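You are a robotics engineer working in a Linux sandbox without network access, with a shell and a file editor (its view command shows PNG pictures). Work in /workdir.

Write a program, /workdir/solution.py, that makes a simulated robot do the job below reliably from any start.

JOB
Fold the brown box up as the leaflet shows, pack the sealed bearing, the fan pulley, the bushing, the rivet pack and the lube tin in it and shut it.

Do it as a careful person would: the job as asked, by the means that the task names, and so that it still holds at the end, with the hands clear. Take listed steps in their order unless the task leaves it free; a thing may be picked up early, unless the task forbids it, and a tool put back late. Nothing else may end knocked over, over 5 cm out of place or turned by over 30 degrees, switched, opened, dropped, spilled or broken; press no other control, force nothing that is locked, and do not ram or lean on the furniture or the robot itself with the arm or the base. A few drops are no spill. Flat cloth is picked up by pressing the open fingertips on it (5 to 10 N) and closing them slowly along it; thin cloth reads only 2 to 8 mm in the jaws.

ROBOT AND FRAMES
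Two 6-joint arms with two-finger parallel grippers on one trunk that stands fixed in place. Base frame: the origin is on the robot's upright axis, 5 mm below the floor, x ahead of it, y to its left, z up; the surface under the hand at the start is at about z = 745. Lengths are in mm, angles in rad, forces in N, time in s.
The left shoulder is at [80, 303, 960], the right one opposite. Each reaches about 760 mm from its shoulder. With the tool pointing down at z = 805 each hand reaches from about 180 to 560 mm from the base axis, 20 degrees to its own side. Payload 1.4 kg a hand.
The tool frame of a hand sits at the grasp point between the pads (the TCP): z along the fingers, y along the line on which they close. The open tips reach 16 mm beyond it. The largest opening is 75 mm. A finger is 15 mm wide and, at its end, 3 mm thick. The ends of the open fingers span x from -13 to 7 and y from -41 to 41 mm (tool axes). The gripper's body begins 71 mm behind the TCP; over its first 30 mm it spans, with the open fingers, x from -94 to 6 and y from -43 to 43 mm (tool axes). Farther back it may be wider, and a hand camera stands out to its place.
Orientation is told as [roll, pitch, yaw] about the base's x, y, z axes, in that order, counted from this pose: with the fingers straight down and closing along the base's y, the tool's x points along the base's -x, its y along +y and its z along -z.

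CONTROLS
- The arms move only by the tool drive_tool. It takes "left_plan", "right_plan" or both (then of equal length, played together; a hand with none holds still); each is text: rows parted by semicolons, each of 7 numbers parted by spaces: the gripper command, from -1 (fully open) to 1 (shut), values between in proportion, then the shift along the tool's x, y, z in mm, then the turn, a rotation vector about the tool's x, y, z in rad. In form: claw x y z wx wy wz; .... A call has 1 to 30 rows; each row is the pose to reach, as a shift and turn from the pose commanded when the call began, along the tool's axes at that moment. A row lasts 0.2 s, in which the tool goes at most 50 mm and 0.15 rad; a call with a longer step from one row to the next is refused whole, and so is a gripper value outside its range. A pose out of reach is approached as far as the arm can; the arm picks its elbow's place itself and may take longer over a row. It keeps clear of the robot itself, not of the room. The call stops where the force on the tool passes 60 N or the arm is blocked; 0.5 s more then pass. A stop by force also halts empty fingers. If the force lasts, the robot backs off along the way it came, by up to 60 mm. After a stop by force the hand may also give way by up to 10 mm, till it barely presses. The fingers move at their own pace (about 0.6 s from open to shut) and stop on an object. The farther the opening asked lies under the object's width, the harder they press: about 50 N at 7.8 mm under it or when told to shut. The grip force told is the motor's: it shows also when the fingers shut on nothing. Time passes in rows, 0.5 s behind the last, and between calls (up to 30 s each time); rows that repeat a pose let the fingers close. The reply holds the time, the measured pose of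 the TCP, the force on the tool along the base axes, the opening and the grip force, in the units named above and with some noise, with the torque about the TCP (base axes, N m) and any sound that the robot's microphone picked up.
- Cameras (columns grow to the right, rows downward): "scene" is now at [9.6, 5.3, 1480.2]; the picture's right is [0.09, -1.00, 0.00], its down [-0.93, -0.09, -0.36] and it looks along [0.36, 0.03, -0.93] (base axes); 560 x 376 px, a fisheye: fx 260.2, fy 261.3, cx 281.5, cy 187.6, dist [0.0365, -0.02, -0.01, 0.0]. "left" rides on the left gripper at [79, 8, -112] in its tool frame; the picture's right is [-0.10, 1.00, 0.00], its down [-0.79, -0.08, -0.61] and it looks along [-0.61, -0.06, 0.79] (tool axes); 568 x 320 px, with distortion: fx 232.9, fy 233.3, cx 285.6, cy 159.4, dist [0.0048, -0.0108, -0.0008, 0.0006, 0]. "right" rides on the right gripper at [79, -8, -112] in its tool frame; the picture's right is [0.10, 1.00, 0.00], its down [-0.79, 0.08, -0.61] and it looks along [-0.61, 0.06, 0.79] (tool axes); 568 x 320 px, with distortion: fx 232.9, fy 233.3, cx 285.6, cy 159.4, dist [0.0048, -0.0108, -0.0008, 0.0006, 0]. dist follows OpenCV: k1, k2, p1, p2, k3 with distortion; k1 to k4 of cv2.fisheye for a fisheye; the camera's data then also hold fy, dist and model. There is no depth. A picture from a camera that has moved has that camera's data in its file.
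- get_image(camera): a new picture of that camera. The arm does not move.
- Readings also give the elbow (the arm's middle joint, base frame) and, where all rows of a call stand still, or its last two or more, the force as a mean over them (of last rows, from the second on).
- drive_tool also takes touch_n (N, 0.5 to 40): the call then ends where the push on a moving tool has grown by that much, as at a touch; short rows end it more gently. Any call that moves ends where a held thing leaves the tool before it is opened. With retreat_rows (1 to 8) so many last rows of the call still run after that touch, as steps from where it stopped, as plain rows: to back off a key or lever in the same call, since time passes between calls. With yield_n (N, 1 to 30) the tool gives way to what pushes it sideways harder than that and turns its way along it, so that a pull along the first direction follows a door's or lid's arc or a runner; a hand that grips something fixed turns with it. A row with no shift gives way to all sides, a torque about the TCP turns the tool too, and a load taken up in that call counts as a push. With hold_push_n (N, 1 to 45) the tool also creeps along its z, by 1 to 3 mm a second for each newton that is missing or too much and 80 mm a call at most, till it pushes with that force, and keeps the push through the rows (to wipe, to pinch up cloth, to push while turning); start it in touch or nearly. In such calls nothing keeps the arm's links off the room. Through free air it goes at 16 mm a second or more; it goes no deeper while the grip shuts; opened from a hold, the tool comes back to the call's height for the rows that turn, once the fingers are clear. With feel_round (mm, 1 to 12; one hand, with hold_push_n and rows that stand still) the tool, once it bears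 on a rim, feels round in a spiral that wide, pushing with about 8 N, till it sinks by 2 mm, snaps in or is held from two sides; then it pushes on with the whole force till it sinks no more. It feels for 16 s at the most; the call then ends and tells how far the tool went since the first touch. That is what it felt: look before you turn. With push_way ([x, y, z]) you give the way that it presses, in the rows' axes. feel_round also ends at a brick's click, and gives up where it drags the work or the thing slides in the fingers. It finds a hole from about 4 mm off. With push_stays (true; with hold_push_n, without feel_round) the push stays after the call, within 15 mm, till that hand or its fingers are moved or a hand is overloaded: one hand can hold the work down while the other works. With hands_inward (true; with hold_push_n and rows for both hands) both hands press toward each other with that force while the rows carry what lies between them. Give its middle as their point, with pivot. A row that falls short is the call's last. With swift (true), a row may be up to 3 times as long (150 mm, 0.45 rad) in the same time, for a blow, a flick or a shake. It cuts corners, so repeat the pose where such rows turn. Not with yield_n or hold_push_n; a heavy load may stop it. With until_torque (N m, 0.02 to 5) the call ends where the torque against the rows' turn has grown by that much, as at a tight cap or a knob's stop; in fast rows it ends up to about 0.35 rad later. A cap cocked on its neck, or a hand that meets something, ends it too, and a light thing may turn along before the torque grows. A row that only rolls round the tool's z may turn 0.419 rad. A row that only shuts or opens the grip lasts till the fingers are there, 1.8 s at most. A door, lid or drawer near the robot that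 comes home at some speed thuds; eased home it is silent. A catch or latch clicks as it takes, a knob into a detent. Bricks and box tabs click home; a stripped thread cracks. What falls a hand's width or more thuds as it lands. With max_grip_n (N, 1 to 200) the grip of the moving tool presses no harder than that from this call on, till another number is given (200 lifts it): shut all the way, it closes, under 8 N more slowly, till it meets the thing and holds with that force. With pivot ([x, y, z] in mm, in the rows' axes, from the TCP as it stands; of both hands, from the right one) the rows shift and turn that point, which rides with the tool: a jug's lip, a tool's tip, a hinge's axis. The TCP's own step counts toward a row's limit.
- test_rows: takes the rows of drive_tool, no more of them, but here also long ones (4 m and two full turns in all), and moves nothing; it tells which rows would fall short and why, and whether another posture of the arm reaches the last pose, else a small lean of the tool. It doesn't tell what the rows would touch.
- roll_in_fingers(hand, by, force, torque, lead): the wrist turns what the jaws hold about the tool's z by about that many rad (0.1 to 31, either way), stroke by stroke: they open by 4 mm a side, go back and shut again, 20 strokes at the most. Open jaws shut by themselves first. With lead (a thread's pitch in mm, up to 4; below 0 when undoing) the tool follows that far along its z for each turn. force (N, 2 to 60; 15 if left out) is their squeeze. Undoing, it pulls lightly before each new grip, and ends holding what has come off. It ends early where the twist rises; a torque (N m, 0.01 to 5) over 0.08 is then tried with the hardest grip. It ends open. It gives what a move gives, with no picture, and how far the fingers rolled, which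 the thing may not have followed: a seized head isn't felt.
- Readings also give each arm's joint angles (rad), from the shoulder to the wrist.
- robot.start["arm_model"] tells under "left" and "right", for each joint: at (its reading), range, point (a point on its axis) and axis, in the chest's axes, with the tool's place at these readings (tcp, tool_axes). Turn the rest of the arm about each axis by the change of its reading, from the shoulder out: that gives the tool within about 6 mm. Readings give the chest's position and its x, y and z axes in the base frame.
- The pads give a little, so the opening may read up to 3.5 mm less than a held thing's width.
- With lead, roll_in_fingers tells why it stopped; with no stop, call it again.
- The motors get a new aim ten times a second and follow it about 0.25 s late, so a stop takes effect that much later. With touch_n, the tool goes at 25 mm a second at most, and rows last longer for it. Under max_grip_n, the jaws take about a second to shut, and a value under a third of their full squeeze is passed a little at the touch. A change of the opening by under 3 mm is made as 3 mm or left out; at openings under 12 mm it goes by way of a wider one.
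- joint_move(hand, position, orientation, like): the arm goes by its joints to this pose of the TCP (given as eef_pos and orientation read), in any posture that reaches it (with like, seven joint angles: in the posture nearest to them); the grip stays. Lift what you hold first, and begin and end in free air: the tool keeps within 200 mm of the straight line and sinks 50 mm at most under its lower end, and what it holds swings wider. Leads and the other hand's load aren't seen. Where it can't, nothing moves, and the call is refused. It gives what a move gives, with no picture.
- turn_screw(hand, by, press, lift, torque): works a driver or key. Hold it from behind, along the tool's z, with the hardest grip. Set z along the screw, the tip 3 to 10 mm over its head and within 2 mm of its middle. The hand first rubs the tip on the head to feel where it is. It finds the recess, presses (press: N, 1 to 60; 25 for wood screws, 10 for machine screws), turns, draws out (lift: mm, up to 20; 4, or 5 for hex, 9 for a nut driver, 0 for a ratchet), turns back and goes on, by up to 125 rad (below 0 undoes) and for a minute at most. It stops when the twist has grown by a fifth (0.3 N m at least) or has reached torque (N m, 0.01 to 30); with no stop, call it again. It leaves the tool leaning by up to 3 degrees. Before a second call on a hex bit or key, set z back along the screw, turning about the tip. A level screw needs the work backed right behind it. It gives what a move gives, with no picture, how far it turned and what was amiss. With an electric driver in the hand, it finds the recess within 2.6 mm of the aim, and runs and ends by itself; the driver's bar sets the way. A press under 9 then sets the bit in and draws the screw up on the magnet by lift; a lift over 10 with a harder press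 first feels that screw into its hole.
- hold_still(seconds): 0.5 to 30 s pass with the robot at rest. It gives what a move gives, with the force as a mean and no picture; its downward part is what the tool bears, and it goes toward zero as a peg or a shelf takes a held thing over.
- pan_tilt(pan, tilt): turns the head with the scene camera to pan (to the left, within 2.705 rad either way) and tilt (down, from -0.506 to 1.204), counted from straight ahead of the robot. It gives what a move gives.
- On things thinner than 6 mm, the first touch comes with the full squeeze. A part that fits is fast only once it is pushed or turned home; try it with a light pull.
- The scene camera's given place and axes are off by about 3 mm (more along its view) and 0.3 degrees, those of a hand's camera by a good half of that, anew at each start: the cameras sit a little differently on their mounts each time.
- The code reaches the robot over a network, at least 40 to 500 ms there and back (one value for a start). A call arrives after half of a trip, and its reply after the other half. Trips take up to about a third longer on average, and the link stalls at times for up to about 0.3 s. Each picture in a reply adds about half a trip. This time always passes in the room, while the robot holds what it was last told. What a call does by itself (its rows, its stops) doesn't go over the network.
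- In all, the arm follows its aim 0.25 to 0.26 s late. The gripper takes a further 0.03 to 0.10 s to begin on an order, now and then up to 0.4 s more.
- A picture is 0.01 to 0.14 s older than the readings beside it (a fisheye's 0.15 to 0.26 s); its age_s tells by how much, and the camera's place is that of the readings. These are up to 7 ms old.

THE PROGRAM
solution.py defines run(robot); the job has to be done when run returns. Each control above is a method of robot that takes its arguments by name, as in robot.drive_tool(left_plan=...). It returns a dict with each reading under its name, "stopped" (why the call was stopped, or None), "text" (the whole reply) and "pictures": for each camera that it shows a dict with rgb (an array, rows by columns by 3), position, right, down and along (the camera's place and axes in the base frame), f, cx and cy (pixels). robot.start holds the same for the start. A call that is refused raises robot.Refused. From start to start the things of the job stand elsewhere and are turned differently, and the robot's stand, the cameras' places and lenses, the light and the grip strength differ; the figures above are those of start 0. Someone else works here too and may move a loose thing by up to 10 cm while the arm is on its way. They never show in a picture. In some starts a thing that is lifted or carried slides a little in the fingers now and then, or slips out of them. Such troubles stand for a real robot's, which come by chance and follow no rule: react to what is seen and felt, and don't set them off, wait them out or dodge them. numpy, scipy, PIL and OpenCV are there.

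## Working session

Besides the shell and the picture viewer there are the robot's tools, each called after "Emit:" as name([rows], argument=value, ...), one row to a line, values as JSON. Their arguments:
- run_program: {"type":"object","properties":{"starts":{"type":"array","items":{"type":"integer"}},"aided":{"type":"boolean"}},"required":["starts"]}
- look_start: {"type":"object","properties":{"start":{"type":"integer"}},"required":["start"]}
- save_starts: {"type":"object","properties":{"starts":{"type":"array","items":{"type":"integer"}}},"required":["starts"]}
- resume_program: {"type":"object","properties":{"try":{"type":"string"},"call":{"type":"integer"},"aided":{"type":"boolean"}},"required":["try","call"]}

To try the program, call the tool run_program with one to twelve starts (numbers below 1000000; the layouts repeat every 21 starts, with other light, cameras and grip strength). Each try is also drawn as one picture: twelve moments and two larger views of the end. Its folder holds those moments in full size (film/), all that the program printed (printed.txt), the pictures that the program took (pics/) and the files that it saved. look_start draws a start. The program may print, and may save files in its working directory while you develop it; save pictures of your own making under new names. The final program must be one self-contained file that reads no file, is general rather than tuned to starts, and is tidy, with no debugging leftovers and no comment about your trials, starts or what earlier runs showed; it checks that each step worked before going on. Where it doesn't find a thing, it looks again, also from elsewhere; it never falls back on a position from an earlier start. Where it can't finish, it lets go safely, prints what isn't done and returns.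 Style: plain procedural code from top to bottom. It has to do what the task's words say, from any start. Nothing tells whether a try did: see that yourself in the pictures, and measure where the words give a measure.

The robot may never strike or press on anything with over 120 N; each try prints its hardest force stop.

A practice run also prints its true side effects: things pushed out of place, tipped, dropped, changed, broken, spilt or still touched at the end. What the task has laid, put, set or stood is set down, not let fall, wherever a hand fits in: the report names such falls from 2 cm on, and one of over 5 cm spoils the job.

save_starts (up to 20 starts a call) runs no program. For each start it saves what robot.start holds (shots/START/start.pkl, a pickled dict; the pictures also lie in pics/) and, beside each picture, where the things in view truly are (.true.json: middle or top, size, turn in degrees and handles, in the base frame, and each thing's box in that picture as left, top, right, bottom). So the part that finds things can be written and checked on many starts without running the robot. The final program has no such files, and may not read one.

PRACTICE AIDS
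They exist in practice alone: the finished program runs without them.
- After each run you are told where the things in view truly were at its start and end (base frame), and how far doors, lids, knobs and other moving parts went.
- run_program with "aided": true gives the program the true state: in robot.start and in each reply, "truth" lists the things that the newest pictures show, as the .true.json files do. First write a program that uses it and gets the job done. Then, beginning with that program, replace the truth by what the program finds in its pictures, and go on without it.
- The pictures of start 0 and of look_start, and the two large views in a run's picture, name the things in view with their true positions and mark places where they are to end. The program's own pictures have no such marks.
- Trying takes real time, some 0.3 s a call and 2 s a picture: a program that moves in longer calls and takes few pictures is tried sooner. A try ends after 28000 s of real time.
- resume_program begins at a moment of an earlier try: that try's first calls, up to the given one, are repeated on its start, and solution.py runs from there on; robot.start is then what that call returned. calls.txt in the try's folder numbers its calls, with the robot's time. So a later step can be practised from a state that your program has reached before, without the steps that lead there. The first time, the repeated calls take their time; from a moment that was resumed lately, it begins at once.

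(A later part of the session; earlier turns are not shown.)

```bash
cd /workdir && ls && wc -l src/*.py && cat src/j_fold.py
```

```text
__pycache__
brief.py
build.py
cal0.py
cal1.py
data.py
dev.py
dry.py
dry_a.txt
dry_b.txt
e1.py
ed.py
ev2.pkl
ev2.py
evparts.py
evsurvey.py
exp.py
exp_edge.py
exp_from.py
exp_full.py
exp_lid.py
exp_shut.py
final.py
flat0.py
geo.py
kin.py
lg.py
mkparts.py
mksurvey.py
mkworlds.py
mont.py
old
parts.pkl
parts.py
pics
py
rec.py
relook.py
runs
shots
solution.py
src
start0
strokes.py
stub.py
survey.pkl
sync.py
t1.py
t10.py
t11.py
t12.py
t13.py
t14.py
t15.py
t16.py
t17.py
t18.py
t19.py
t2.py
t20.py
t21.py
t22.py
t23.py
t24.py
t25.py
t26.py
t27.py
t28.py
t29.py
t3.py
t4.py
t5.py
t6.py
t7.py
t8.py
t9.py
tab.py
tips.py
top.py
v
worlds
zs.py
    77 src/a_base.py
   135 src/b_arm.py
   113 src/c_box.py
   171 src/d_room.py
   249 src/e_move.py
   274 src/f_see.py
   242 src/g_find.py
   244 src/g_look.py
   339 src/h_carry.py
   232 src/i_work.py
   624 src/j_fold.py
   106 src/k_run.py
  2806 total
# ---------------------------------------------------------------- folding

SET = 0.59                      # the share of a fold that stays when it has been held for some seconds
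PINCH_PRESS = 33.0


def crease_point(name, option, finger, spot, roll, gap, force=(0, 0), skew=0.0):
    """The jaws lie across a crease, with the tip of the outer (1) or inner (-1) finger at a spot.

    The spot and the force are counted outward and upward from the crease; the roll leans the hand inward.
    """
    along, flip, pitch = option
    hinge, axis, outward, up = hinge_frame(name)
    R = turn(axis, roll) @ turn(EZ, flip * skew) @ hand_axes(flip * outward, pitch)
    return place(hinge + along * axis + spot[0] * outward + spot[1] * up, R,
                 fingertip(finger * flip * gap / 2, pitch), gap, force[0] * outward + force[1] * up)


def crease_options(alongs, *more):
    return list(product(alongs, (1, -1), PITCHES, *more))


def crease_cost(along, flip, pitch, roll=-0.35):
    return abs(along) / 200 + abs(pitch - 0.2) / 2 + abs(roll + 0.35) / 2


def polar(radius, angle):
    return radius * vec(np.cos(angle), np.sin(angle))


def pinch_point(name, option, anchor, roll, gap, press=0.0, order=None, push=0.0):
    """The inner fingertip stands this far inside a crease, and the hand is rolled about it.

    The jaws are a little askew, so that the outer finger meets the card's edge with its lowest corner.
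    """
    p, R, _, force = crease_point(name, option, -1, (-anchor, CARD / 2), roll, gap, (-push, -press), 2.5 * DEG)
    return p, R, order or gap, force


def pinch_task(name, width, roll, push=0.0):
    def keys(*option):
        return [shifted(pinch_point(name, option, 67 - width, 15 * DEG, 75), 55 * EZ),
                pinch_point(name, option, 67 - width, 0, 75, PINCH_PRESS),
                pinch_point(name, option, 67 - width, 15 * DEG, 65, PINCH_PRESS + push, push=push),
                pinch_point(name, option, 67 - width, roll, 65, PINCH_PRESS - 4),
                pinch_point(name, option, 45, 28 * DEG, 25, PINCH_PRESS - 4)]

    options = list(product((-25, 0, 25), (1, -1), vec(2, 10, 20) * DEG))
    return options, keys, lambda along, _, pitch: abs(along) / 200 + pitch / 2


def vain_strokes(name):
    """How many strokes in a row have failed to catch a panel's edge."""
    return np.append(world.strokes[name][:0:-1], 1).nonzero()[0][0]


def prepare_pinch(name, width, roll):
    """Bring a hand to a panel; if its edge keeps getting away, the box goes where the arm can press harder."""
    push, pull = (7, 0.2) if vain_strokes(name) >= 3 else (0, 1)
    return take_places("fold the " + name, pinch_task(name, width, roll, push), pull=pull)


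def meet_edge(arm, at, flip):
    """Close the outer fingertip onto a flat edge, just clear of the table, and set it down; returns the roll."""
    def height():
        return 75 * flip * tool_pose(arm)[1][2, 1]

    def outer_tip():
        return tool_point(arm, vec(0, flip * arm.read_gap / 2, 16))

    def tilt_to(goal):
        way = np.sign(goal - height())
        step = true_joints_for(arm, *at(0.01 * way, 75)[:2]) - true_joints_for(arm, *at(0, 75)[:2])
        steps.append("%.1f" % height())  # DEV
        for _ in range(12):
            if way * (goal - height()) > 0:
                send_rows([arm], np.array([[np.r_[arm.command + step, arm.gap]]]))
                steps.append(".")  # DEV

    steps = []  # DEV
    tilt_to(min(height(), -2.2))
    on_table, set_down = height(), outer_tip()
    for _ in range(3):
        tilt_to(height() + 0.25)
        gap = grip(arm, 45, 9)
        steps.append("[%.1f %.0f]" % (gap, norm(outer_tip() - set_down)))  # DEV
        if norm(outer_tip() - set_down) > 9:
            break
        grip(arm, gap - 3, 9)
        if grip(arm, gap - 3, 17) > gap - 0.65:             # the edge is a harder stop than friction is
            break
    tilt_to(min(height(), on_table + 0.1))
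    log("  tilt", "".join(steps) + "%.1f" % height(), arm.read_grip)  # DEV
    return height() / 75


def land(arm, at, roll, outward):
    """Press a fingertip down on its spot, anew if it comes down beside it; returns how far outward it stands."""
    aside = np.zeros(3)
    for again in (False, True):
        if again:
            move(arm, at(roll, 75, 4))
        move(arm, shifted(at(roll, 75), 45 * EZ + aside), shifted(at(roll, 75), 8 * EZ + aside), step=10, free=True)
        move(arm, *[(p + aside, *others) for p, *others in (at(roll, 75, press) for press in (0, 4, 22))],
             at(roll, 75, PINCH_PRESS), step=3)
        miss = -lag(arm, arm.aim) @ outward
        world.landings = getattr(world, "landings", "") * again + " %d" % round(miss)  # DEV
        if -3 < miss < 5:
            break
        aside = -0.8 * np.clip(miss, -15, 15) * outward
    return miss


def pinch(arm, name, option, width, start, angle, roll):
    """One stroke toward an angle: one fingertip pins the card while the other carries the panel's edge over.

    Returns the angle that the stroke should have reached, or 0 if the edge got away at once.
    """
    anchor, flat = min(67 - width * np.cos(start), width + 3, 48), start < 21 * DEG

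    def at(*arguments):
        return pinch_point(name, option, anchor, *arguments)

    def slant(now):
        return np.arcsin(np.minimum(np.sin(start) + anchor / width * np.sin(now), 0.995))

    def span(now):
        return anchor * np.cos(now) + width * np.cos(slant(now))

    outward, push = hinge_frame(name)[2], world.edge_push
    pushed = push  # DEV
    landed = land(arm, at, (-3.6 if flat else 2) / 75, outward)
    if flat:
        # Only friction lifts a flat edge: the jaws keep closing, to squeeze as hard as the inner fingertip holds.
        rolls = np.linspace(meet_edge(arm, at, option[1]) + DEG, roll, 22)
        first = arm.read_gap  # DEV
        gaps = span(rolls) + np.clip(arm.read_gap - span(0), -8, 3)
        orders = gaps - np.interp(rolls / DEG, (-1, 3, 12, 30), (6.2, 7.5, 10, 14))
        play(arm, [at(now, gap, PINCH_PRESS + push, order, push) for now, gap, order in zip(rolls, gaps, orders)],
             hold=2, max_grip_n=30)
        caught = arm.read_grip > 1
    else:
        caught = grip(arm, 45, 9) > 47 or start > 40 * DEG
        first = arm.read_gap  # DEV
        least = anchor * np.cos(roll) + max(width * np.cos(angle - roll), 2) + 1
        move(arm, *[at(now, span(now), PINCH_PRESS, max(span(now) - 14, least), push / 3)
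                    for now in np.linspace(0, roll, 8)[1:]], step=8, hold=2, max_grip_n=11)
    reached = min(roll + slant(roll), angle) * caught
    slid = lag(arm, at(roll, arm.read_gap)) @ outward + landed
    if slid > 15:
        world.most_push = max(push - 2, -2)
    if flat and arm.in_step:        # the push is right when the fingertip and the card begin to slide together
        push += 3 if slid < (-9 if reached else -6) else -3 * (slid > -1 and not reached and push > 2)
    world.edge_push = min(push, world.most_push)
    lever = anchor + min(slid - landed + 3, 0)
    if reached and lever > 36 and angle > roll + np.pi / 2:
        gap = max((lever * np.sin(angle) + CARD / 2 * (1 + np.cos(angle))) / np.sin(angle - roll), 14.2)
        for less in (0, 3.5, 7):
            move(arm, at(roll, gap - less, PINCH_PRESS, gap - less - 2), step=3, hold=2, max_grip_n=25)
            if name not in WALLS or arm.read_grip > 1.5:    # a side is far enough over when its ears resist
                break
        if name in WALLS or arm.read_grip < 3:              # a wing resists only if it is pushed next to its crease
            reached = angle
    if reached == angle:
        wait(8)
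    show(arm, "pinch%s, %.0f %s%d %s want %.0f" % (world.landings, anchor, "pe"[int(flat)], pushed, vec(first, arm.read_gap, arm.read_grip, slid), reached / DEG), fingertip(-option[1] * arm.read_gap / 2, option[2]))  # DEV
    move(arm, at(roll - 3 * DEG, 75, 20), at(roll - 11 * DEG, 75, 3), shifted(at(15 * DEG, 75), 6 * EZ), step=5)
    move(arm, shifted(at(15 * DEG, 75), 55 * EZ), free=True)
    if not arm.in_step:
        take_control(arm)
    world.strokes[name].append(reached)
    return reached


def fold_panel(name, angle):
    """Fold a panel to an angle, stroke by stroke."""
    width = PANELS[name].width * world.x[SIZE]
    arm, option = prepare_pinch(name, width, 31 * DEG)
    pose, strokes = world.x[POSE], world.strokes[name]
    for _ in range(8):
        lifted = any(strokes[-2:]) or angle_of(name) > 33 * DEG
        start = np.clip(angle_of(name), 0, (90 if lifted else 5) * DEG)
        reached = pinch(arm, name, option, width, start, angle, 31 * DEG)
        expect(name, max(strokes) * (SET if angle in strokes else 0.5), (7 if reached else 15) * DEG)
        look(arm)
        if reached == angle or pose_distance(pose, world.x[POSE]) > 25 or vain_strokes(name) == 3:
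            break
    if strokes.count(angle) > 1 and angle_of(name) > SET * angle / 2:
        world.x[crease(name)] = SET * angle         # seen edge-on, an upright panel shows its angle poorly
    leave(arm)


def lift_inner_wall():
    arm, option = prepare_pinch("wall top", 53, 42 * DEG)
    start = max(front_angles()[1], 0)
    expect("wall top", 0, 2 * DEG)
    expect("inner wall", max(start, 0.4 * pinch(arm, "wall top", option, 53, start, 75 * DEG, 42 * DEG)))
    look(arm)
    leave(arm)


EAR_SPOTS = {(x, y): 0.2 * (y < 0) for x in (-50, 0, 50) for y in (-155, 200, 280)}


def fold_ear(name, angle):
    """Take an ear loosely between the jaws from above and twist it round its crease, with its side wall upright."""
    side = PANELS[name].parent
    start, first_side = angle_of(name), angle_of(side)

    def at(option, now, gap=8.0, side_angle=np.pi / 2):
        flip, lean, heading = option
        hinge, axis, outward, inward = hinge_frame(name, with_angles({side: side_angle}))
        along = blend(outward, inward, now)
        R = turn(blend(EX, EY, heading), lean) @ hand_axes(flip * unit(cross(along, EZ)))
        return place(hinge + 37 * along, R, vec(-8, 0, 16), gap + 20 * abs(R[:, 1] @ axis))

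    def keys(*option):
        first = at(option, start, 30, first_side)
        return [shifted(first, 55 * EZ), first] + [at(option, now) for now in np.linspace(start, angle, 4)[1:]]

    options = list(product((1, -1), vec(0, 7, 14, 20) * DEG, np.arange(-150, -29, 30) * DEG))
    arm, option = take_places("fold the " + name, (options, keys, lambda _, lean, __: 2 * lean),
                              holding(EAR_SPOTS, 18), [name])
    move(arm, keys(*option)[1], at(option, start), step=10, hold=1, free=True, max_grip_n=40)
    work(arm, [at(option, now) for now in np.linspace(start, angle, 19)], 14)
    show(arm, "ear", vec(-8, 0, 16))  # DEV
    wait(7)
    stays = SET * (angle - 5 * DEG)
    work(arm, [at(option, now, gap) for now, gap in np.linspace((angle, 8), (stays, 36), 8)[1:]], 16)
    move(arm, shifted(arm.aim, 40 * EZ), shifted(arm.aim, 60 * EZ, 75))
    expect(name, stays)
    expect(side, 79 * DEG, 5 * DEG)
    look(arm)
    leave(arm)


def front_angles():
    wall, top, inner = (world.x[crease(name)] for name in FRONT)
    return wall, top + inner


FLOOR_SPOTS = {(x, y): abs(x) / 400 + 0.25 * (y > 90) for x in (-30, 0, 30) for y in (25, 50, 70, 115)}


def raise_front():
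    """Take the lifted inner wall between the pads and carry it up till the front wall stands."""
    wall, hem = front_angles()

    def at(option, wall, gap=0.0, pull=0.0):
        slope = 48 * DEG + wall / 2
        return crease_point("front wall", option, 1, polar(55, wall) + polar(27, slope), slope - np.pi / 2, gap,
                            polar(pull, wall + np.pi / 2))

    def under(option, away):
        slope = max(wall + hem, 50 * DEG)
        edge = polar(55, wall) + polar(46, wall + hem) - (0, CARD / 2)
        spot = edge - polar(min((edge[1] - 1) / np.sin(slope), 22), slope) + away
        return crease_point("front wall", option, 1, spot, slope - np.pi / 2, 36)

    def keys(*option):
        return [under(option, (35, 45)), under(option, (2, 0)), at(option, 60 * DEG, 40),
                at(option, 90 * DEG)]

    arm, option = take_places("raise the front wall", (crease_options((-25, 0, 25)), keys, crease_cost),
                              holding(FLOOR_SPOTS, 25), FRONT)
    wall, hem = front_angles()
    if wall + hem < 8 * DEG:
        raise Failed("the inner wall lies flat")
    move(arm, under(option, (24, 1)), step=10, free=True)
    move(arm, under(option, (1, 0)), step=5)
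    show(arm, "under", fingertip(option[1] * 18, option[2]))  # DEV
    work(arm, between(arm.aim, at(option, wall), 8), max_grip_n=30, hold=2)
    show(arm, "clamp %s" % arm.read_gap, fingertip(0, option[2]))  # DEV
    if arm.read_gap < 1:
        for name in FRONT[1:]:
            expect(name, 0, 2 * DEG)
        raise Failed("the fingers missed the inner wall")
    bend(arm, [at(option, now, pull=3.5) for now in np.linspace(wall + 0.1, 90 * DEG, 15)])
    wait(7)
    work(arm, [at(option, now * DEG) for now in (80, 70, 60)], 12)
    grip(arm, 40, 30)
    move(arm, shifted(arm.aim, 45 * EZ, 75))
    expect("front wall", 48 * DEG)
    expect("inner wall", hem)
    look(arm)
    leave(arm)


HEM_ROLL = -28 * DEG
RAIL, RAIL_PITCH = vec(-84, 0, -66), -28 * DEG      # the gripper's far rail, and the pitch that sets it on a wall


def hem_push(option, wall, hem, effort=1.0, away=(0, 0)):
    """The inner fingertip pushes on the inner wall, and the outer finger is just outside the front wall."""
    slope = (wall + hem) / DEG
    spot = polar(55, wall) + polar(35, wall + hem) + polar(CARD / 2, wall + hem - np.pi / 2) + away
    gap = np.interp(slope, (180, 200), (42, 35))
    force = effort * polar(np.interp(slope, (100, 170, 205), (1.5, 7, 12)), min(slope + 100, 270) * DEG)
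    return crease_point("front wall", option, -1, spot, HEM_ROLL, gap, force)


def hem_squeeze(option, share):
    """The outer fingertip stays on the front wall while the jaws shut and the hand comes upright."""
    roll = (1 - share) * HEM_ROLL
< truncated 50 characters >CARD / 2, 23), roll, 36 - 27 * share, polar(14, roll - np.pi / 2))


def hem_press(option, press, gap=0.0):
    """The jaws are round the doubled front wall, and the gripper's rail presses on its top."""
    p, R, _, force = crease_point("front wall", (*option[:2], RAIL_PITCH), 0, (-3.5, 17), 0.0, gap, (0, -press))
    return p, R, gap, np.r_[force[:3], RAIL]


def roll_hem():
    """Push the inner wall over the ears, squeeze it against the front wall and press its tabs home."""
    wall, hem = front_angles()

    def keys(*option):
        return [hem_push(option, wall, hem, 0, (15, lift)) for lift in (45, 5)] \
            + [hem_push(option, np.pi / 2, np.pi / 2), hem_squeeze(option, 1), hem_press(option, 50)]

    options = [(-flip * along, flip, pitch) for along, flip, pitch in crease_options((40, 55))]
    arm, option = take_places("roll the inner wall over", (options, keys, lambda _, __, pitch: abs(pitch) / 2),
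                              holding(FLOOR_SPOTS, 22), FRONT + FRONT_EARS)
    move(arm, keys(*option)[1], step=10, free=True, max_grip_n=200)
    hems = np.maximum(np.linspace(55 * DEG, 120 * DEG, 14), hem)
    work(arm, [hem_push(option, *state) for state in np.linspace((wall, hem, 0.5), (82 * DEG, hems[0], 1), 8)]
         + [hem_push(option, 85 * DEG, now) for now in hems], 9, hold=3)
    for effort in (1.4, 1.8):
        hem_state(arm, "down")  # DEV
        if tool_point(arm, fingertip(0, option[2]))[2] > box_point(0, 0, 35)[2]:
            work(arm, [hem_push(option, 85 * DEG, hems[-1], effort)], hold=4)
    hem_state(arm, "down")  # DEV
    squeezes = [hem_squeeze(option, share) for share in np.linspace(0, 1, 9)]
    work(arm, [(p, R, (gap - 4) * (gap > 16), force) for p, R, gap, force in squeezes], 4, hold=10)
    hem_state(arm, "squeeze")  # DEV
    if 5 < arm.read_gap < 21:
        lock_hem(arm, option)
    move(arm, shifted(arm.aim, 0))
    move(arm, shifted(arm.aim, 0, 40.0 if world.locked else 75.0), hold=2, max_grip_n=30)
    move(arm, shifted(arm.aim, 70 * EZ), step=10)
    angles = (90, 82, 98, 90, 90, 89, 89) if world.locked else (50, 25, 72)
    for name, angle in zip(FRONT + FRONT_EARS + WALLS[:2], angles):
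        expect(name, angle * DEG, DEG if world.locked else 7 * DEG)
    leave(arm)


def lock_hem(arm, option):
    """Squeeze the walls together, ease the grip so that they can slide in it, and press till the tabs click."""
    clicks = world.clicks
    work(arm, [hem_press(option, 6)], 4, hold=2, max_grip_n=4)
    for _ in range(4):
        if arm.read_grip > 15:                  # a grip that does not ease has to be taken anew
            grip(arm, 14, 200)
        work(arm, [hem_press(option, 4)], hold=9, max_grip_n=200)
        hem_state(arm, "tight")  # DEV
        for force in (14, 26, 36, 45, 51):
            work(arm, [hem_press(option, force)], hold=9, max_grip_n=4)
            hem_state(arm, "press %d" % force)  # DEV
            if world.clicks - clicks >= 2:
                world.locked = True
            if world.locked or arm.read_gap < 5:
                return
            if arm.read_grip > 15:
                break


def lid_angles():
    return vec(world.x[crease("back wall")], world.x[crease("lid")])


def lid_ridge(wall, lid):
    """Where the flap's crease is, counted from the back wall's crease."""
    return polar(48, wall) + polar(173, wall + lid)


TRAY_SPOTS = {(x, y): abs(x) / 200 for x in (-30, 0, 30) for y in (-40, -20, 0, 30)}


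def lift_lid():
    """Lift the lid by its upright flap, so that a finger gets under it."""
    flap = angle_of("flap")

    def at(option, slope, gap):
        *posture, _, follow = option
        roll = max(follow * slope + flap - 92 * DEG, -40 * DEG)
        spot = lid_ridge(0.8 * slope, 0.2 * slope) + polar(18, slope + flap) + polar(min(gap / 2, 9), roll)
        return crease_point("back wall", posture, 1, spot, roll, gap)

    def keys(*option):
        first = at(option, 0, 30)
        return [shifted(first, -55 * first[1][:, 2]), first, at(option, option[3], 0)]

    def cost(along, flip, pitch, top, follow):
        return crease_cost(along, flip, pitch) + 1.5 * (70 * DEG - top) + 1.5 * (1 - follow)

    options = crease_options((-25, 0, 25), vec(70, 62, 54) * DEG, (1, 0.7))
    arm, option = take_places("lift the lid", (options, keys, cost), holding(TRAY_SPOTS, 15), LID)
    top = option[3]
    move(arm, at(option, 0, 30), step=10, free=True)
    grip(arm, 0, 20)
    work(arm, [at(option, now, 0) for now in np.linspace(0, top, 10)], 15)
    wait(7)
    work(arm, [at(option, now, 0) for now in np.linspace(top, 0.35 * top, 6)], 15)
    grip(arm, 40, 20)
    move(arm, shifted(arm.aim, -50 * arm.aim[1][:, 2], 75))
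    expect("back wall", 26 * DEG)
    expect("lid", 0, 3 * DEG)
    look(arm)
    leave(arm)


def lid_push(option, angles, away=0.0, force=(0, 0), gap=0.0):
    """A fingertip lies against the lid's outer face near the flap; the other one takes over as the lid sinks."""
    along, twist, pitch = option
    hinge, axis, outward, up = hinge_frame("back wall")
    slope = np.sum(angles)
    lean = np.interp(slope / DEG, (20, 90), (36, 25)) * DEG
    spot = lid_ridge(*angles) - polar(26, max(slope, np.pi / 2 - lean)) + polar(CARD / 2 + away, slope - np.pi / 2)
    R = turn(axis, -lean - 17 * DEG * abs(np.sin(twist))) @ turn(outward, pitch) @ turn(EZ, twist) @ hand_axes(-axis)
    first, second = (vec(6 * np.cos(twist), side * np.sign(twist) * gap / 2, 16) for side in (1, -1))
    normal = blend(outward, up, slope - np.pi / 2)
    sunk = max(normal @ R @ (first - second), 0)
    tip = hinge + along * axis + spot[0] * outward + max(spot[1], 14) * up + sunk * normal
    return tip - R @ first, R, gap, np.r_[force[0] * outward + force[1] * up, second if sunk else first]


LID_OPTIONS = list(product((-20, 0, 20), vec(-90, -60, -30, 0, 30, 60, 90) * DEG, vec(-25, -12, 0, 12, 25) * DEG))


def lid_cost(along, _, pitch):
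    return abs(along) / 100 + abs(pitch) / 2


def raise_back():
    """Push the lid up from behind till the back wall stands, and keep it there to set the creases."""
    start, end = np.minimum(lid_angles(), vec(20, 0) * DEG), vec(90, 25) * DEG

    def keys(*option):
        first = lid_push(option, start, 12)
        return [shifted(first, 45 * hinge_frame("back wall")[2] + 15 * EZ), first,
                lid_push(option, end / 2), lid_push(option, end)]

    arm, option = take_places("raise the back wall", (LID_OPTIONS, keys, lid_cost), holding(TRAY_SPOTS, 15), LID)
    move(arm, keys(*option)[1], step=10, free=True)
    work(arm, [lid_push(option, now) for now in np.r_[np.linspace(start, (end[0], 15 * DEG), 14), [end]]], 14)
    wait(9)
    work(arm, [lid_push(option, now) for now in np.linspace(end, 0.4 * end, 8)], 25)
    move(arm, shifted(arm.aim, 60 * hinge_frame("back wall")[2]))
    expect("back wall", 48 * DEG)
    expect("lid", 11 * DEG, 4 * DEG)
    leave(arm)


def straddle(option, slope, ahead, depth, force=(0, 0), gap=None, finger=1, slid=0.0):
    """The inner fingertip lies on the sloping lid; the outer one is this far ahead of its end and under its face."""
    gap = gap or np.interp(depth, (28, 36), (58, 75))
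    tilt = np.arcsin(depth / gap)
    spot = (slid - 183, 48) + polar(173 + ahead, slope * DEG) + polar(CARD / 2 - depth, slope * DEG + np.pi / 2)
    if finger < 0:
        spot = spot - polar(gap, slope * DEG - tilt)
    return crease_point("front wall", option, finger, spot, slope * DEG - tilt, gap, force)


def front_stop(option, away=0.0, height=30.0):
    """The shut fingers stand against the outside of the front wall."""
    return crease_point("front wall", option, 0, (5 + away, height), -38 * DEG, 0.0)


def back_stop(option, away=0.0, push=0.0, height=26.0):
    """The shut fingers lean against the top of the back wall."""
    hinge, axis, outward, up = hinge_frame("back wall")
    R = turn(axis, -7 * DEG) @ turn(outward, option[2]) @ hand_axes(-np.sign(option[1]) * outward)
    return place(hinge + (10 + away) * outward + (height + 20) * up, R, vec(-6, 0, -4), 0.0,
                 -push * (outward + 0.35 * up))


def swing_angles(count):
    """The angles that the back wall and the lid go through, from where they rest, as the lid is pushed over."""
    wall, lid = lid_angles()
    slopes = np.r_[np.linspace(min(wall + lid, 53 * DEG), 135 * DEG, count - 1), 152 * DEG]
    walls = np.minimum(wall + 0.6 * (slopes - wall - lid), np.pi / 2)
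    return np.c_[walls, slopes - walls]


def swing_keys(*option):
    first, *others = (lid_push(option, now, away, gap=55) for now, away in zip(swing_angles(3), (20, 0, 0)))
    return [shifted(first, 45 * hinge_frame("back wall")[2]), first, *others, back_stop(option, 0, 10)]


def tuck_keys(*option):
    return [front_stop(option, 30, 70), front_stop(option), shifted(straddle(option, 21, 24, 34), 55 * EZ),
            straddle(option, 12, -10, 30, (-8, -2)), straddle(option, 0, 12, -8, (0, -14), 75, -1)]


SWING = [option for option in LID_OPTIONS if abs(option[1]) > 1], swing_keys, lid_cost
TUCK = crease_options([0]), tuck_keys, crease_cost


def plan_shutting(parts):
    """The rating, arm and option for the hand in front of the box, and those for the hand behind it."""
    return [(ranked(*task, [arm], parts, card_blocks(LID)) or [(0, arm, None)])[0]
            for task, arm in ((TUCK, world.front_arm), (SWING, other(world.front_arm)))]


def place_for_shutting(pull):
    place_box([TUCK, SWING], lambda: min(plan[0] for plan in plan_shutting([])), pull)


# A pad carries the flap's edge along this arc, to crease the flap further.
FLAP_ARC = (34, 43), (19, 43), (4, 45), (-9, 45), (-18, 44), (-18, 44), (-18, 44)


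def tuck_flap(front, grasp, back, option):
    """Bend the flap against the hand behind the box, lower it behind the front wall and press the lid home.

    The box slides easily and the creases differ, so the hand behind tells where the box is, and the forces
    are adjusted step by step by how far the hand in front lags.
    """
    outward, force, slid = hinge_frame("back wall")[2], vec(0, 2), 0.0

    def both(front_point, back_point, rows):
        room = 0 if front.in_step and back.in_step else 10 * outward        # they came too close
        play_joints([track(front, between(front.aim, front_point, rows)),
                     track(back, [(p + room, *others) for p, *others in between(back.aim, back_point, rows)])])
        front.aim, back.aim = front_point, back_point
        lid_state(front, back, force)  # DEV

    def step(slope, ahead, depth, rows=2):
        nonlocal force, slid
        both(straddle(grasp, slope, ahead, depth, -force, slid=slid), back_stop(option, -6, force[0] + 2), rows)
        slid = lag(back, back_stop(option, -2)) @ outward
        wanted = [straddle(grasp, slope, ahead, depth, finger=finger, slid=slid) for finger in (1, -1)]
        lags = vec(lag(front, wanted[0]) @ outward, -lag(front, wanted[1])[2])
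        force = np.clip(force + (0.17, 0.33) * np.clip(lags, -8, 8), (0, 1), (7, 12))
        return lags

    def bend_and_lower(last):
        force[:] = 0, 2
        step(21, 32, 27, 5)
        force[0] = 0.7
        for ahead in (16, 7, 0):
            step(21, ahead, 29)
        try:
            return any(step(20, last, 28)[0] < 3 for _ in range(6)) \
                and any(step(slope, last, 27)[1] < 3 and slope < 10 for slope in (16, 12, 9, 9, 9, 9))
        except Failed:                          # the robot stops an arm that pushes in vain
            return False

    for last in (-7, -9, -12):
        if bend_and_lower(last):
            break
        too_flat, force[:] = force[0] > 5.5 and last > -9, (0, 1)       # the fingertip slid up to the crease
        step(20, 34, 30, 5)
        for ahead, depth in FLAP_ARC + FLAP_ARC[::-1] if too_flat else ():
            step(19, ahead, depth)
    else:
        raise Failed("the flap does not go in")
    both(straddle(grasp, 6, -2, 16, (-0.8 * force[0], -10), 62, slid=slid), back.aim, 3)
    both(straddle(grasp, 0, 1, -6, (0, -11), 62, -1, slid), back.aim, 4)
    for press in (14, 19, 24):
        slid = lag(back, back_stop(option, -2)) @ outward + 8
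        both(straddle(grasp, 0, 12, -8, (0, -press), 75, -1, slid), back_stop(option, -slid, 6), 5)
        if lag(front, front.aim)[2] > -4:
            break
    wait(8)
    slid = lag(back, back_stop(option)) @ outward
    both(front.aim, back_stop(option, -slid, 2), 3)
    both(shifted(front.aim, 0), back.aim, 5)
    both(shifted(front.aim, 50 * EZ), back.aim, 5)
    move_box(world.x[POSE] - (lag(back, back_stop(option)) @ outward) * outward)


def swing_lid(arm, option):
    """Push the lid over from behind; that brings the back wall upright first."""
    travel(arm, swing_keys(*option)[0])
    look(arm)
    move(arm, swing_keys(*option)[1], step=10, free=True)
    *angles, (wall, lid) = swing_angles(9)[1:]
    move(arm, *[lid_push(option, now, gap=55) for now in angles], lid_push(option, (wall, lid), 0, (0, -2), 55),
         step=14)
    expect("back wall", wall, DEG)
    expect("lid", lid)
    look(arm)
    if angle_of("back wall", "lid") < 139 * DEG:
        raise Failed("the lid is caught on its way down")


def push_back_wall(arm, option):
    """Push the back wall upright, so that the wings of a lid that is bent already get past the back ears."""
    travel(arm, back_stop(option, 90, height=70))
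    look(arm)
    move(arm, back_stop(option, 70), back_stop(option, -4, 2), step=8, hold=2)
    expect("back wall", 87 * DEG, 2 * DEG)
    look(arm)


def shut_lid():
    """Swing the lid over, take it over with the other hand and tuck its flap in."""
    place_for_shutting(0.3)
    (_, front, grasp), (_, back, option) = plan_shutting(part_blocks())
    if not (grasp and option):
        raise Failed("the arms have no room to shut the lid")
    log("plan shut", np.round(grasp, 1), np.round(option, 1))  # DEV
    travel(front, front_stop(grasp, 30, 70))
    move(front, front_stop(grasp), max_grip_n=40)
    shut_before = angle_of("lid") > 35 * DEG
    (push_back_wall if shut_before else swing_lid)(back, option)
    outward, (wall, lid) = hinge_frame("back wall")[2], lid_angles()
    on_lid = straddle(grasp, 21, 34, 34, (0, -1), finger=-1, slid=-48 * np.cos(wall))
    behind, above = np.maximum(lid_ridge(wall, lid) - lid_ridge(np.pi / 2, 69 * DEG), (10, 20))
    move(front, front_stop(grasp, 30), front_stop(grasp, 35, 130 + above),
         shifted(on_lid, behind * outward + (above + 35) * EZ), step=20)
    move(front, on_lid, step=8)
    if not shut_before:
        move(back, shifted(back.aim, 25 * EZ + 20 * outward), back_stop(option, 40, height=80), back_stop(option, 25),
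             step=15)
    take_view(back)  # DEV
    tuck_flap(front, grasp, back, option)
    move(back, back_stop(option), back_stop(option, 40), back_stop(option, 50, height=80), step=6)
    for name in LID[:2]:
        expect(name, np.pi / 2)
    expect("flap", 85 * DEG)
    leave(back)
```

```bash
cd /workdir && cat src/a_base.py src/e_move.py src/k_run.py
```

```text
"""Fold the spares box, pack the five parts into it and shut it.

Lengths are in mm, forces in N, angles in rad. The box frame has its origin in the middle of the
floor panel, y toward the lid and z up. Most geometry functions also take stacks of their arguments.
"""
import re
from itertools import product
from types import SimpleNamespace

import cv2
import numpy as np
from scipy.spatial.transform import Rotation

EX, EY, EZ = np.eye(3)
TOOL_DOWN = np.diag([-1.0, 1.0, -1.0])
DEG = np.pi / 180

world = SimpleNamespace()


class Failed(Exception):
    """A step could not be completed."""


# ---------------------------------------------------------------- geometry

def vec(*values):
    return np.array(values, float)


def norm(v):
    return np.sqrt(dot(v, v))


def dot(a, b):
    return (a * b).sum(-1)


def unit(v):
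    return v / np.maximum(norm(v), 1e-9)[..., None]


def cross(a, b):
    return a[..., [1, 2, 0]] * b[..., [2, 0, 1]] - a[..., [2, 0, 1]] * b[..., [1, 2, 0]]


def apply(R, v):
    return (R @ v[..., None])[..., 0]


def inverse(R):
    return np.swapaxes(R, -1, -2)


def blend(a, b, angle):
    """The direction that lies at this angle from a toward b."""
    return np.cos(angle)[..., None] * a + np.sin(angle)[..., None] * b


def rot(vector):
    angle = norm(vector)[..., None, None]
    K = cross(np.eye(3), unit(vector)[..., None, :])
    return np.eye(3) + np.sin(angle) * K + (1 - np.cos(angle)) * (K @ K)


def turn(axis, angle):
    return rot(axis * np.asarray(angle)[..., None])


def rotvec(R):
    return Rotation.from_matrix(R).as_rotvec()


def wrap(angle):
    return (angle + np.pi) % (2 * np.pi) - np.pi


# ---------------------------------------------------------------- motion

REST_JOINTS = vec(-0.15, -0.45, 2.25, 1.25, np.pi / 2, 0)


def call(name, **arguments):
    reply = getattr(world.robot, name)(**arguments)
    if "left_eef_pos" in reply:
        for arm in world.arms:
            read_arm(arm, reply)
    world.clicks += str(reply.get("heard")).count("click")
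    world.last = reply  # DEV
    note_truth(reply)  # DEV
    [log("HEARD", line) for line in reply["text"].split("\n") if re.search("sound|hear|click|thud", line)]  # DEV
    return reply


def friction_lead(arm, load, way):
    """How far the command has to run ahead for each joint to move the given way."""
    learnt = np.where(way > 0, arm.extra[0], arm.extra[1])
    return way * (FRICTION + LOAD_FRICTION * np.abs(load)) + learnt


def plan_commands(arm, joints, gaps, forces):
    """Joint commands that allow for friction, sag and the force to be exerted."""
    weight, push = joint_loads(arm, joints, forces)
    push = push / np.maximum(strain(arm, joints, push), 1)[:, None]
    at, way, run, ways = true_joints(arm), arm.way, np.zeros(6), []
    for q, rising in zip(joints, np.diff(norm(push), prepend=np.inf) > 0.5):
        moving = np.abs(q - at) > 0.0015
        run = np.where(moving, np.where(np.sign(q - at) == way, run, 0) + np.abs(q - at), run)
        way = np.where(moving, np.sign(q - at), 0 if rising else way)
        at = np.where(moving, q, at)
        ways.append(way)
    lead = friction_lead(arm, weight + push, np.array(ways)) + push / STIFFNESS
    read = joints - joint_error(world.x[arm.cal], weight + STIFFNESS * lead)
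    low = np.maximum(arm.limits[:, 0] + 0.01, [-3, -3, FOREARM_BEND + 0.1, -3, 0, -3])
    commands = np.c_[np.clip(read + lead, low, arm.limits[:, 1] - 0.01), gaps]
    return SimpleNamespace(commands=commands, way=way, run=run, read=read[-1])


def send_rows(arms, commands, **options):
    """Play joint commands (rows by arms by 7) in one call; returns how many of them were played."""
    plans = {}
    for k, arm in enumerate(arms):
        (p0, R0), (p, R) = chain(arm, arm.command)[:2], chain(arm, commands[:, k, :6])[:2]
        rows = np.c_[np.clip(1 - commands[:, k, 6] / 37.5, -1, 1), (p - p0) @ R0, rotvec(R0.T @ R)]
        plans[arm.hand + "_plan"] = ";".join(" ".join("%.5f" % v for v in row) for row in rows)
    reply = call("drive_tool", **plans, **options)
    why = reply["stopped"] or " ".join(reply[key] for key in reply if "out of reach" in key)
    row = re.search(r"row (\d+)", why)
    played = min(int(row[1]), len(commands)) if row else len(commands)
    for k, arm in enumerate(arms):
        arm.command, arm.gap = commands[played - 1, k, :6], commands[played - 1, k, 6]
        arm.in_step &= not why
    why and log("CUT", why)  # DEV
    if reply["stopped"] or re.search(r"short by \d\d", why):
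        recover(arms, reply["stopped"])
    return played if reply["stopped"] else len(commands)


def wait(seconds):
    stopped = call("hold_still", seconds=seconds)["stopped"]
    if stopped:
        recover(world.arms, stopped)


def recover(arms, stopped):
    """Take up the commands again after a call fell short. A stop resets both arms; only a lost touch is harmless."""
    reply = call("hold_still", seconds=1)
    for arm in world.arms if stopped else arms:
        recover_command(arm, reply)
    if stopped and ("left the tool" not in stopped or any(arm.load for arm in arms)):
        raise Failed("a move was cut short: " + stopped)


def recover_command(arm, reply):
    """After a stop, work out the pose that the robot now aims at from the force that it reads."""
    p, _, points, axes = chain(arm, arm.q)
    torque = 1e-3 * cross(axes, p - points) @ reply[arm.hand + "_contact_force"] \
        + axes @ reply[arm.hand + "_wrist_torque"]
    arm.command, arm.in_step = arm.q - torque / STIFFNESS, False
    arm.aim = here(arm)


def send_commands(arms, commands, **options):
    """Play joint commands, with as many rows between them and in as many calls as it takes."""
    while len(commands):
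        knots = np.concatenate([[[np.r_[arm.command, arm.gap] for arm in arms]], commands])
        size = np.abs(np.diff(knots[..., :6], axis=0)).max((1, 2)) / 0.2
        for k, arm in enumerate(arms):
            p, R = chain(arm, knots[:, k, :6])[:2]
            size = np.maximum.reduce([size, norm(np.diff(p, axis=0)) / 47,
                                      norm(rotvec(inverse(R[:-1]) @ R[1:])) / 0.142])
        rows = np.concatenate([np.linspace(a, b, int(s) + 2)[1:] for a, b, s in zip(knots, knots[1:], size)])
        commands = rows[send_rows(arms, rows[:30], **options):]


def play_joints(tracks, hold=0, free=False, **options):
    """Follow (arm, joints, gaps, forces) tracks together. Free moves also teach the joint friction."""
    arms = [track[0] for track in tracks]
    plans = [plan_commands(*track) for track in tracks]
    rows = np.arange(max(len(plan.commands) for plan in plans) + hold)
    send_commands(arms, np.stack([plan.commands.take(rows, 0, mode="clip") for plan in plans], 1), **options)
    for arm, plan in zip(arms, plans):
        arm.way = plan.way
        if free and arm.in_step:
            change = 0.4 * np.clip(plan.read - arm.q, -0.02, 0.02) * (plan.run > 0.03)
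            arm.extra = arm.extra + [change * (plan.way > 0), change * (plan.way < 0)]


def track(arm, path):
    p, R, gaps, forces = (values[0] for values in stack([path]))
    joints = true_joints_for(arm, p, R)
    if joint_margin(arm, joints).min() < -0.2:
        raise Failed("a pose is out of the %s arm's reach" % arm.hand)
    return arm, joints, gaps, forces


def play(arm, path, **options):
    """Follow a path of (position, axes, gap, force) points, one every 0.2 s."""
    play_joints([track(arm, path)], **options)
    arm.aim = path[-1]


def place(point, R, tool, gap, force=np.zeros(3)):
    """The path point that has this point of the tool at that point of the room."""
    return point - R @ tool, R, gap, np.r_[force, tool]


def between(start, end, count):
    turning = rotvec(end[1] @ start[1].T)
    shares = np.arange(1, count + 1) / count
    gaps = start[2] + (end[2] - start[2]) * shares
    gaps *= (gaps > 12) | (end[2] > 0)                  # the jaws skip small orders, so they are shut in one step
    return [(start[0] + (end[0] - start[0]) * t, rot(turning * t) @ start[1], gap, start[3] + (end[3] - start[3]) * t)
            for t, gap in zip(shares, gaps)]


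def through(start, points, step):
    """A path from a start (left out) through the points, in steps of about this length."""
    path = [start]
    for end in points:
        last = path[-1]
        size = max(norm(end[0] - last[0]), 80 * norm(rotvec(end[1] @ last[1].T))) / step
        path += between(last, end, int(max(size, norm(end[3][:3] - last[3][:3]) / 9)) + 1)
    return path[1:]


def here(arm):
    return (*tool_pose(arm), arm.gap, NO_FORCE)


def lag(arm, point):
    """How far the tool's working spot is from where a path point has it."""
    return point[0] + point[1] @ point[3][3:] - tool_point(arm, point[3][3:])


def shifted(point, shift, gap=None):
    return point[0] + shift, point[1], point[2] if gap is None else gap, np.r_[0, 0, 0, point[3][3:]]


def move(arm, *points, step=15.0, **options):
    play(arm, through(arm.aim, points, step), **options)


def grip(arm, gap, force):
    """Work the fingers alone; returns the opening that they come to."""
    rows = np.array([[np.r_[arm.command, gap]]] * 5)
    rows[0, 0, 5] -= 0.008 * (arm.way[5] or 1)          # a row that moves does not wait for the jaws
    send_rows([arm], rows, max_grip_n=force)
    arm.aim = (*arm.aim[:2], gap, arm.aim[3])
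    return arm.read_gap


def joint_line(knots, step):
    return np.concatenate([np.linspace(a, b, int(np.abs(b - a).max() / step) + 2)[1:]
                           for a, b in zip(knots, knots[1:])])


def find_route(arm, start, goal, gap, blocks):
    """Joint-space corners of a clear route; near its ends it may pass as close as they lie."""
    ends = np.array([start, goal])
    room, tips = clearance(arm, ends, gap, blocks), true_chain(arm, ends)[0]

    def clear(a, b):
        q = joint_line([a, b], 0.04)
        away = norm(true_chain(arm, q)[0][:, None] - tips)
        wanted = np.minimum((np.minimum(room, 12) - 4 + 0.2 * away).min(1), 25)
        return (clearance(arm, q, gap, blocks) > wanted).all()

    if clear(start, goal):
        return [start, goal]
    lifts = [np.zeros(6), vec(0, -0.2, 0.05, 0.1, 0, 0), vec(0, -0.45, 0.15, 0.15, 0, 0)]
    firsts, lasts = ([q for q in (np.clip(end + lift, *(arm.limits + [0.15, -0.15]).T) for lift in lifts)
                      if clear(end, q)] for end in ends)
    random = np.random.default_rng(0)
    for spread in (0, 0.2, 0.4, 0.7):
        vias = start + (goal - start) * random.uniform(0.2, 0.8, (60, 1)) \
            + spread * (random.normal(size=(60, 6)) - [0, 1.2, 0, 0, 0, 0])
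        vias = vias[(joint_margin(arm, vias) > 0.1) & (clearance(arm, vias, gap, blocks) > 30)]
        middles = [[q] for q in sorted(vias, key=lambda q: norm(q - ends).sum())[:12]] if spread else [[]]
        for middle, first, last in product(middles, firsts, lasts):
            knots = [first] + middle + [last]
            if all(clear(a, b) for a, b in zip(knots, knots[1:])):
                return [start] + knots + [goal]
    raise Failed("the %s arm has no clear route" % arm.hand)


def travel_joints(arm, goal, gap=None):
    gap = arm.gap if gap is None else gap
    route = find_route(arm, true_joints(arm), goal, max(gap, arm.read_gap), everything_but(arm))
    joints = joint_line(route, 0.01)
    p, R = true_chain(arm, joints)[:2]
    steps = np.maximum.reduce([norm(np.diff(p, axis=0)) / 40, np.abs(np.diff(joints, axis=0)).max(1) / 0.16,
                               norm(np.diff(R, axis=0).reshape(-1, 9)) / 0.17])
    rows = np.r_[np.nonzero(np.diff(np.floor(np.r_[0, np.cumsum(steps)] + 0.5)))[0], -1]
    play_joints([(arm, joints[rows], np.full(len(rows), gap), NO_FORCE)], hold=1, free=True)
    arm.aim = (p[-1], R[-1], gap, NO_FORCE)


def travel(arm, point):
    """Go to a point in free air by a clear route."""
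    travel_joints(arm, true_joints_for(arm, *point[:2]), point[2])
    if not arm.in_step:
        take_control(arm)
        move(arm, shifted(point, 0), hold=1)


def at_rest(arm):
    return np.abs(true_joints(arm) - REST_JOINTS).max() < 0.15


def rest(arm):
    if not at_rest(arm):
        travel_joints(arm, REST_JOINTS)
    if not arm.in_step:
        take_control(arm)


def take_control(arm):
    """Make the robot's own idea of the commanded pose known, by commanding the present one."""
    p, R = arm.read_p + 5 * EZ, arm.read_R
    call("joint_move", hand=arm.hand, position=p.tolist(), like=np.insert(arm.q, 2, 0).tolist(),
         orientation=Rotation.from_matrix(R @ TOOL_DOWN).as_euler("xyz").tolist())
    arm.command, arm.in_step = solve_joints(arm, p, R), True
    arm.aim = here(arm)


# ---------------------------------------------------------------- the job

def let_go():
    """Set down what a hand still holds, and take both hands out of the way."""
    for arm in sorted(world.arms, key=lambda arm: arm.read_gap):
        if not at_rest(arm):
            arm.aim, held, arm.load = here(arm), arm.load and arm.read_gap > 20, None
            if held:
                move(arm, shifted(arm.aim, (table_height() + 20 - arm.aim[0][2]) * EZ), step=5)
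            grip(arm, min(arm.read_gap + 16, 75) if held else 75, 20)
            backs = [shifted(arm.aim, 45 * EZ - length * arm.aim[1][:, 2]) for length in (20, 60, 0)]
            backs = [point for point in backs if joint_margin(arm, true_joints_for(arm, *point[:2])) > 0]
            if backs and arm.aim[0][2] < table_height() + 150:
                move(arm, backs[0])
    doubt_all()
    for arm in sorted(world.arms, key=lambda arm: -arm.read_p[2]):
        rest(arm)


def achieve(what, done, action, tries=6):
    """Repeat an action till it is seen to have worked."""
    for _ in range(tries):
        if done():
            return
        checkpoint(what)  # DEV
        try:
            action()
        except Failed as trouble:
            print("%s: %s" % (what, trouble))
            log("TROUBLE", trouble)  # DEV
            let_go()
            take_stock()
    if not done():
        raise Failed("could not " + what)


def fold(name, least, action, tries=6):
    achieve("fold the " + name, lambda: angle_of(name) > least * DEG, action, tries)


def fold_tray():
    world.work_pose[0] = 410
    sides = sorted(WALLS[:2], key=lambda name: -plan_hands(pinch_task(name, 48, 31 * DEG), None, (), [])[0])
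    for name in 2 * sides:
        fold(name, 72, lambda: fold_panel(name, 142 * DEG), 10)
    for name in FRONT_EARS:
        fold(name, 70, lambda: fold_ear(name, 147 * DEG))
    for name in ("left back ear", "right back ear"):
        fold(name, 76, lambda: fold_ear(name, (110 if angle_of(name) < 40 * DEG else 162) * DEG))


def fold_front():
    world.work_pose[0] = 435
    fold("front wall", 30, lambda: raise_front() if angle_of(*FRONT) > 10 * DEG else lift_inner_wall(), 16)
    achieve("lock the inner wall", lambda: world.locked and angle_of("front wall") > 75 * DEG, roll_hem, 9)


def fold_lid():
    for name in ("left wing", "right wing"):
        fold(name, 88, lambda: fold_panel(name, 165 * DEG))
    fold("flap", 48, lambda: fold_panel("flap", 107 * DEG))
    achieve("raise the back wall", lambda: angle_of("back wall", "lid") > 42 * DEG,
            lambda: raise_back() if lid_ridge(*lid_angles())[1] > 28 else lift_lid(), 10)


def pack(name):
    """Take a part one move toward its place in the box, which is slid aside if it stands in the way."""
    if not plan_packing(world.parts[name])[1]:
        middle = [(box_point(0, 0, CARD / 2), heading, 0) for heading in HEADINGS]
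        place_box([grasp_task(middle, 15 * DEG, 60)], lambda: GOOD_RATING * bool(plan_packing(world.parts[name])[1]))
    action, plan = plan_packing(world.parts[name])
    if not plan:
        raise Failed("no hand gets at the " + name)
    log("pack", name, plan[0].hand[0], *[vec(*o) for o in plan[1:3]]) if action is transfer else log("drag", name, plan[0].hand[0], vec(*plan[1]))  # DEV
    action(world.parts[name], *plan)
    take_stock(check_contents=True)


def pack_parts():
    world.work_pose += vec(-10, -20 * world.front_arm.side, 20 * DEG * world.front_arm.side)
    place_for_shutting(3)
    world.tray_ready = True
    farthest_first = sorted(PARTS, key=lambda name: -norm(world.parts[name].centre - world.front_arm.shoulder))
    for name in ["bushing"] + 2 * farthest_first:
        achieve("pack the " + name, lambda: name in world.packed, lambda: pack(name), 14)


def shut_box():
    achieve("shut the lid", lambda: angle_of("back wall", "lid") > 170 * DEG, shut_lid)


def run(robot):
    begin(robot)
    steps = [("finding the things", survey), ("folding the sides and ears", fold_tray),
             ("folding the front wall", fold_front), ("folding the back wall and lid", fold_lid),
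             ("packing the parts", pack_parts), ("shutting the box", shut_box)]
    try:
        while steps:
            steps[0][1]()
            steps.pop(0)
    except (Failed, robot.Refused) as trouble:
        print("Stopped, %s. Not done: %s." % (trouble, ", ".join(name for name, _ in steps)))
        try:
            let_go()
        except (Failed, robot.Refused) as more:
            print("The hands are not fully clear:", more)
```

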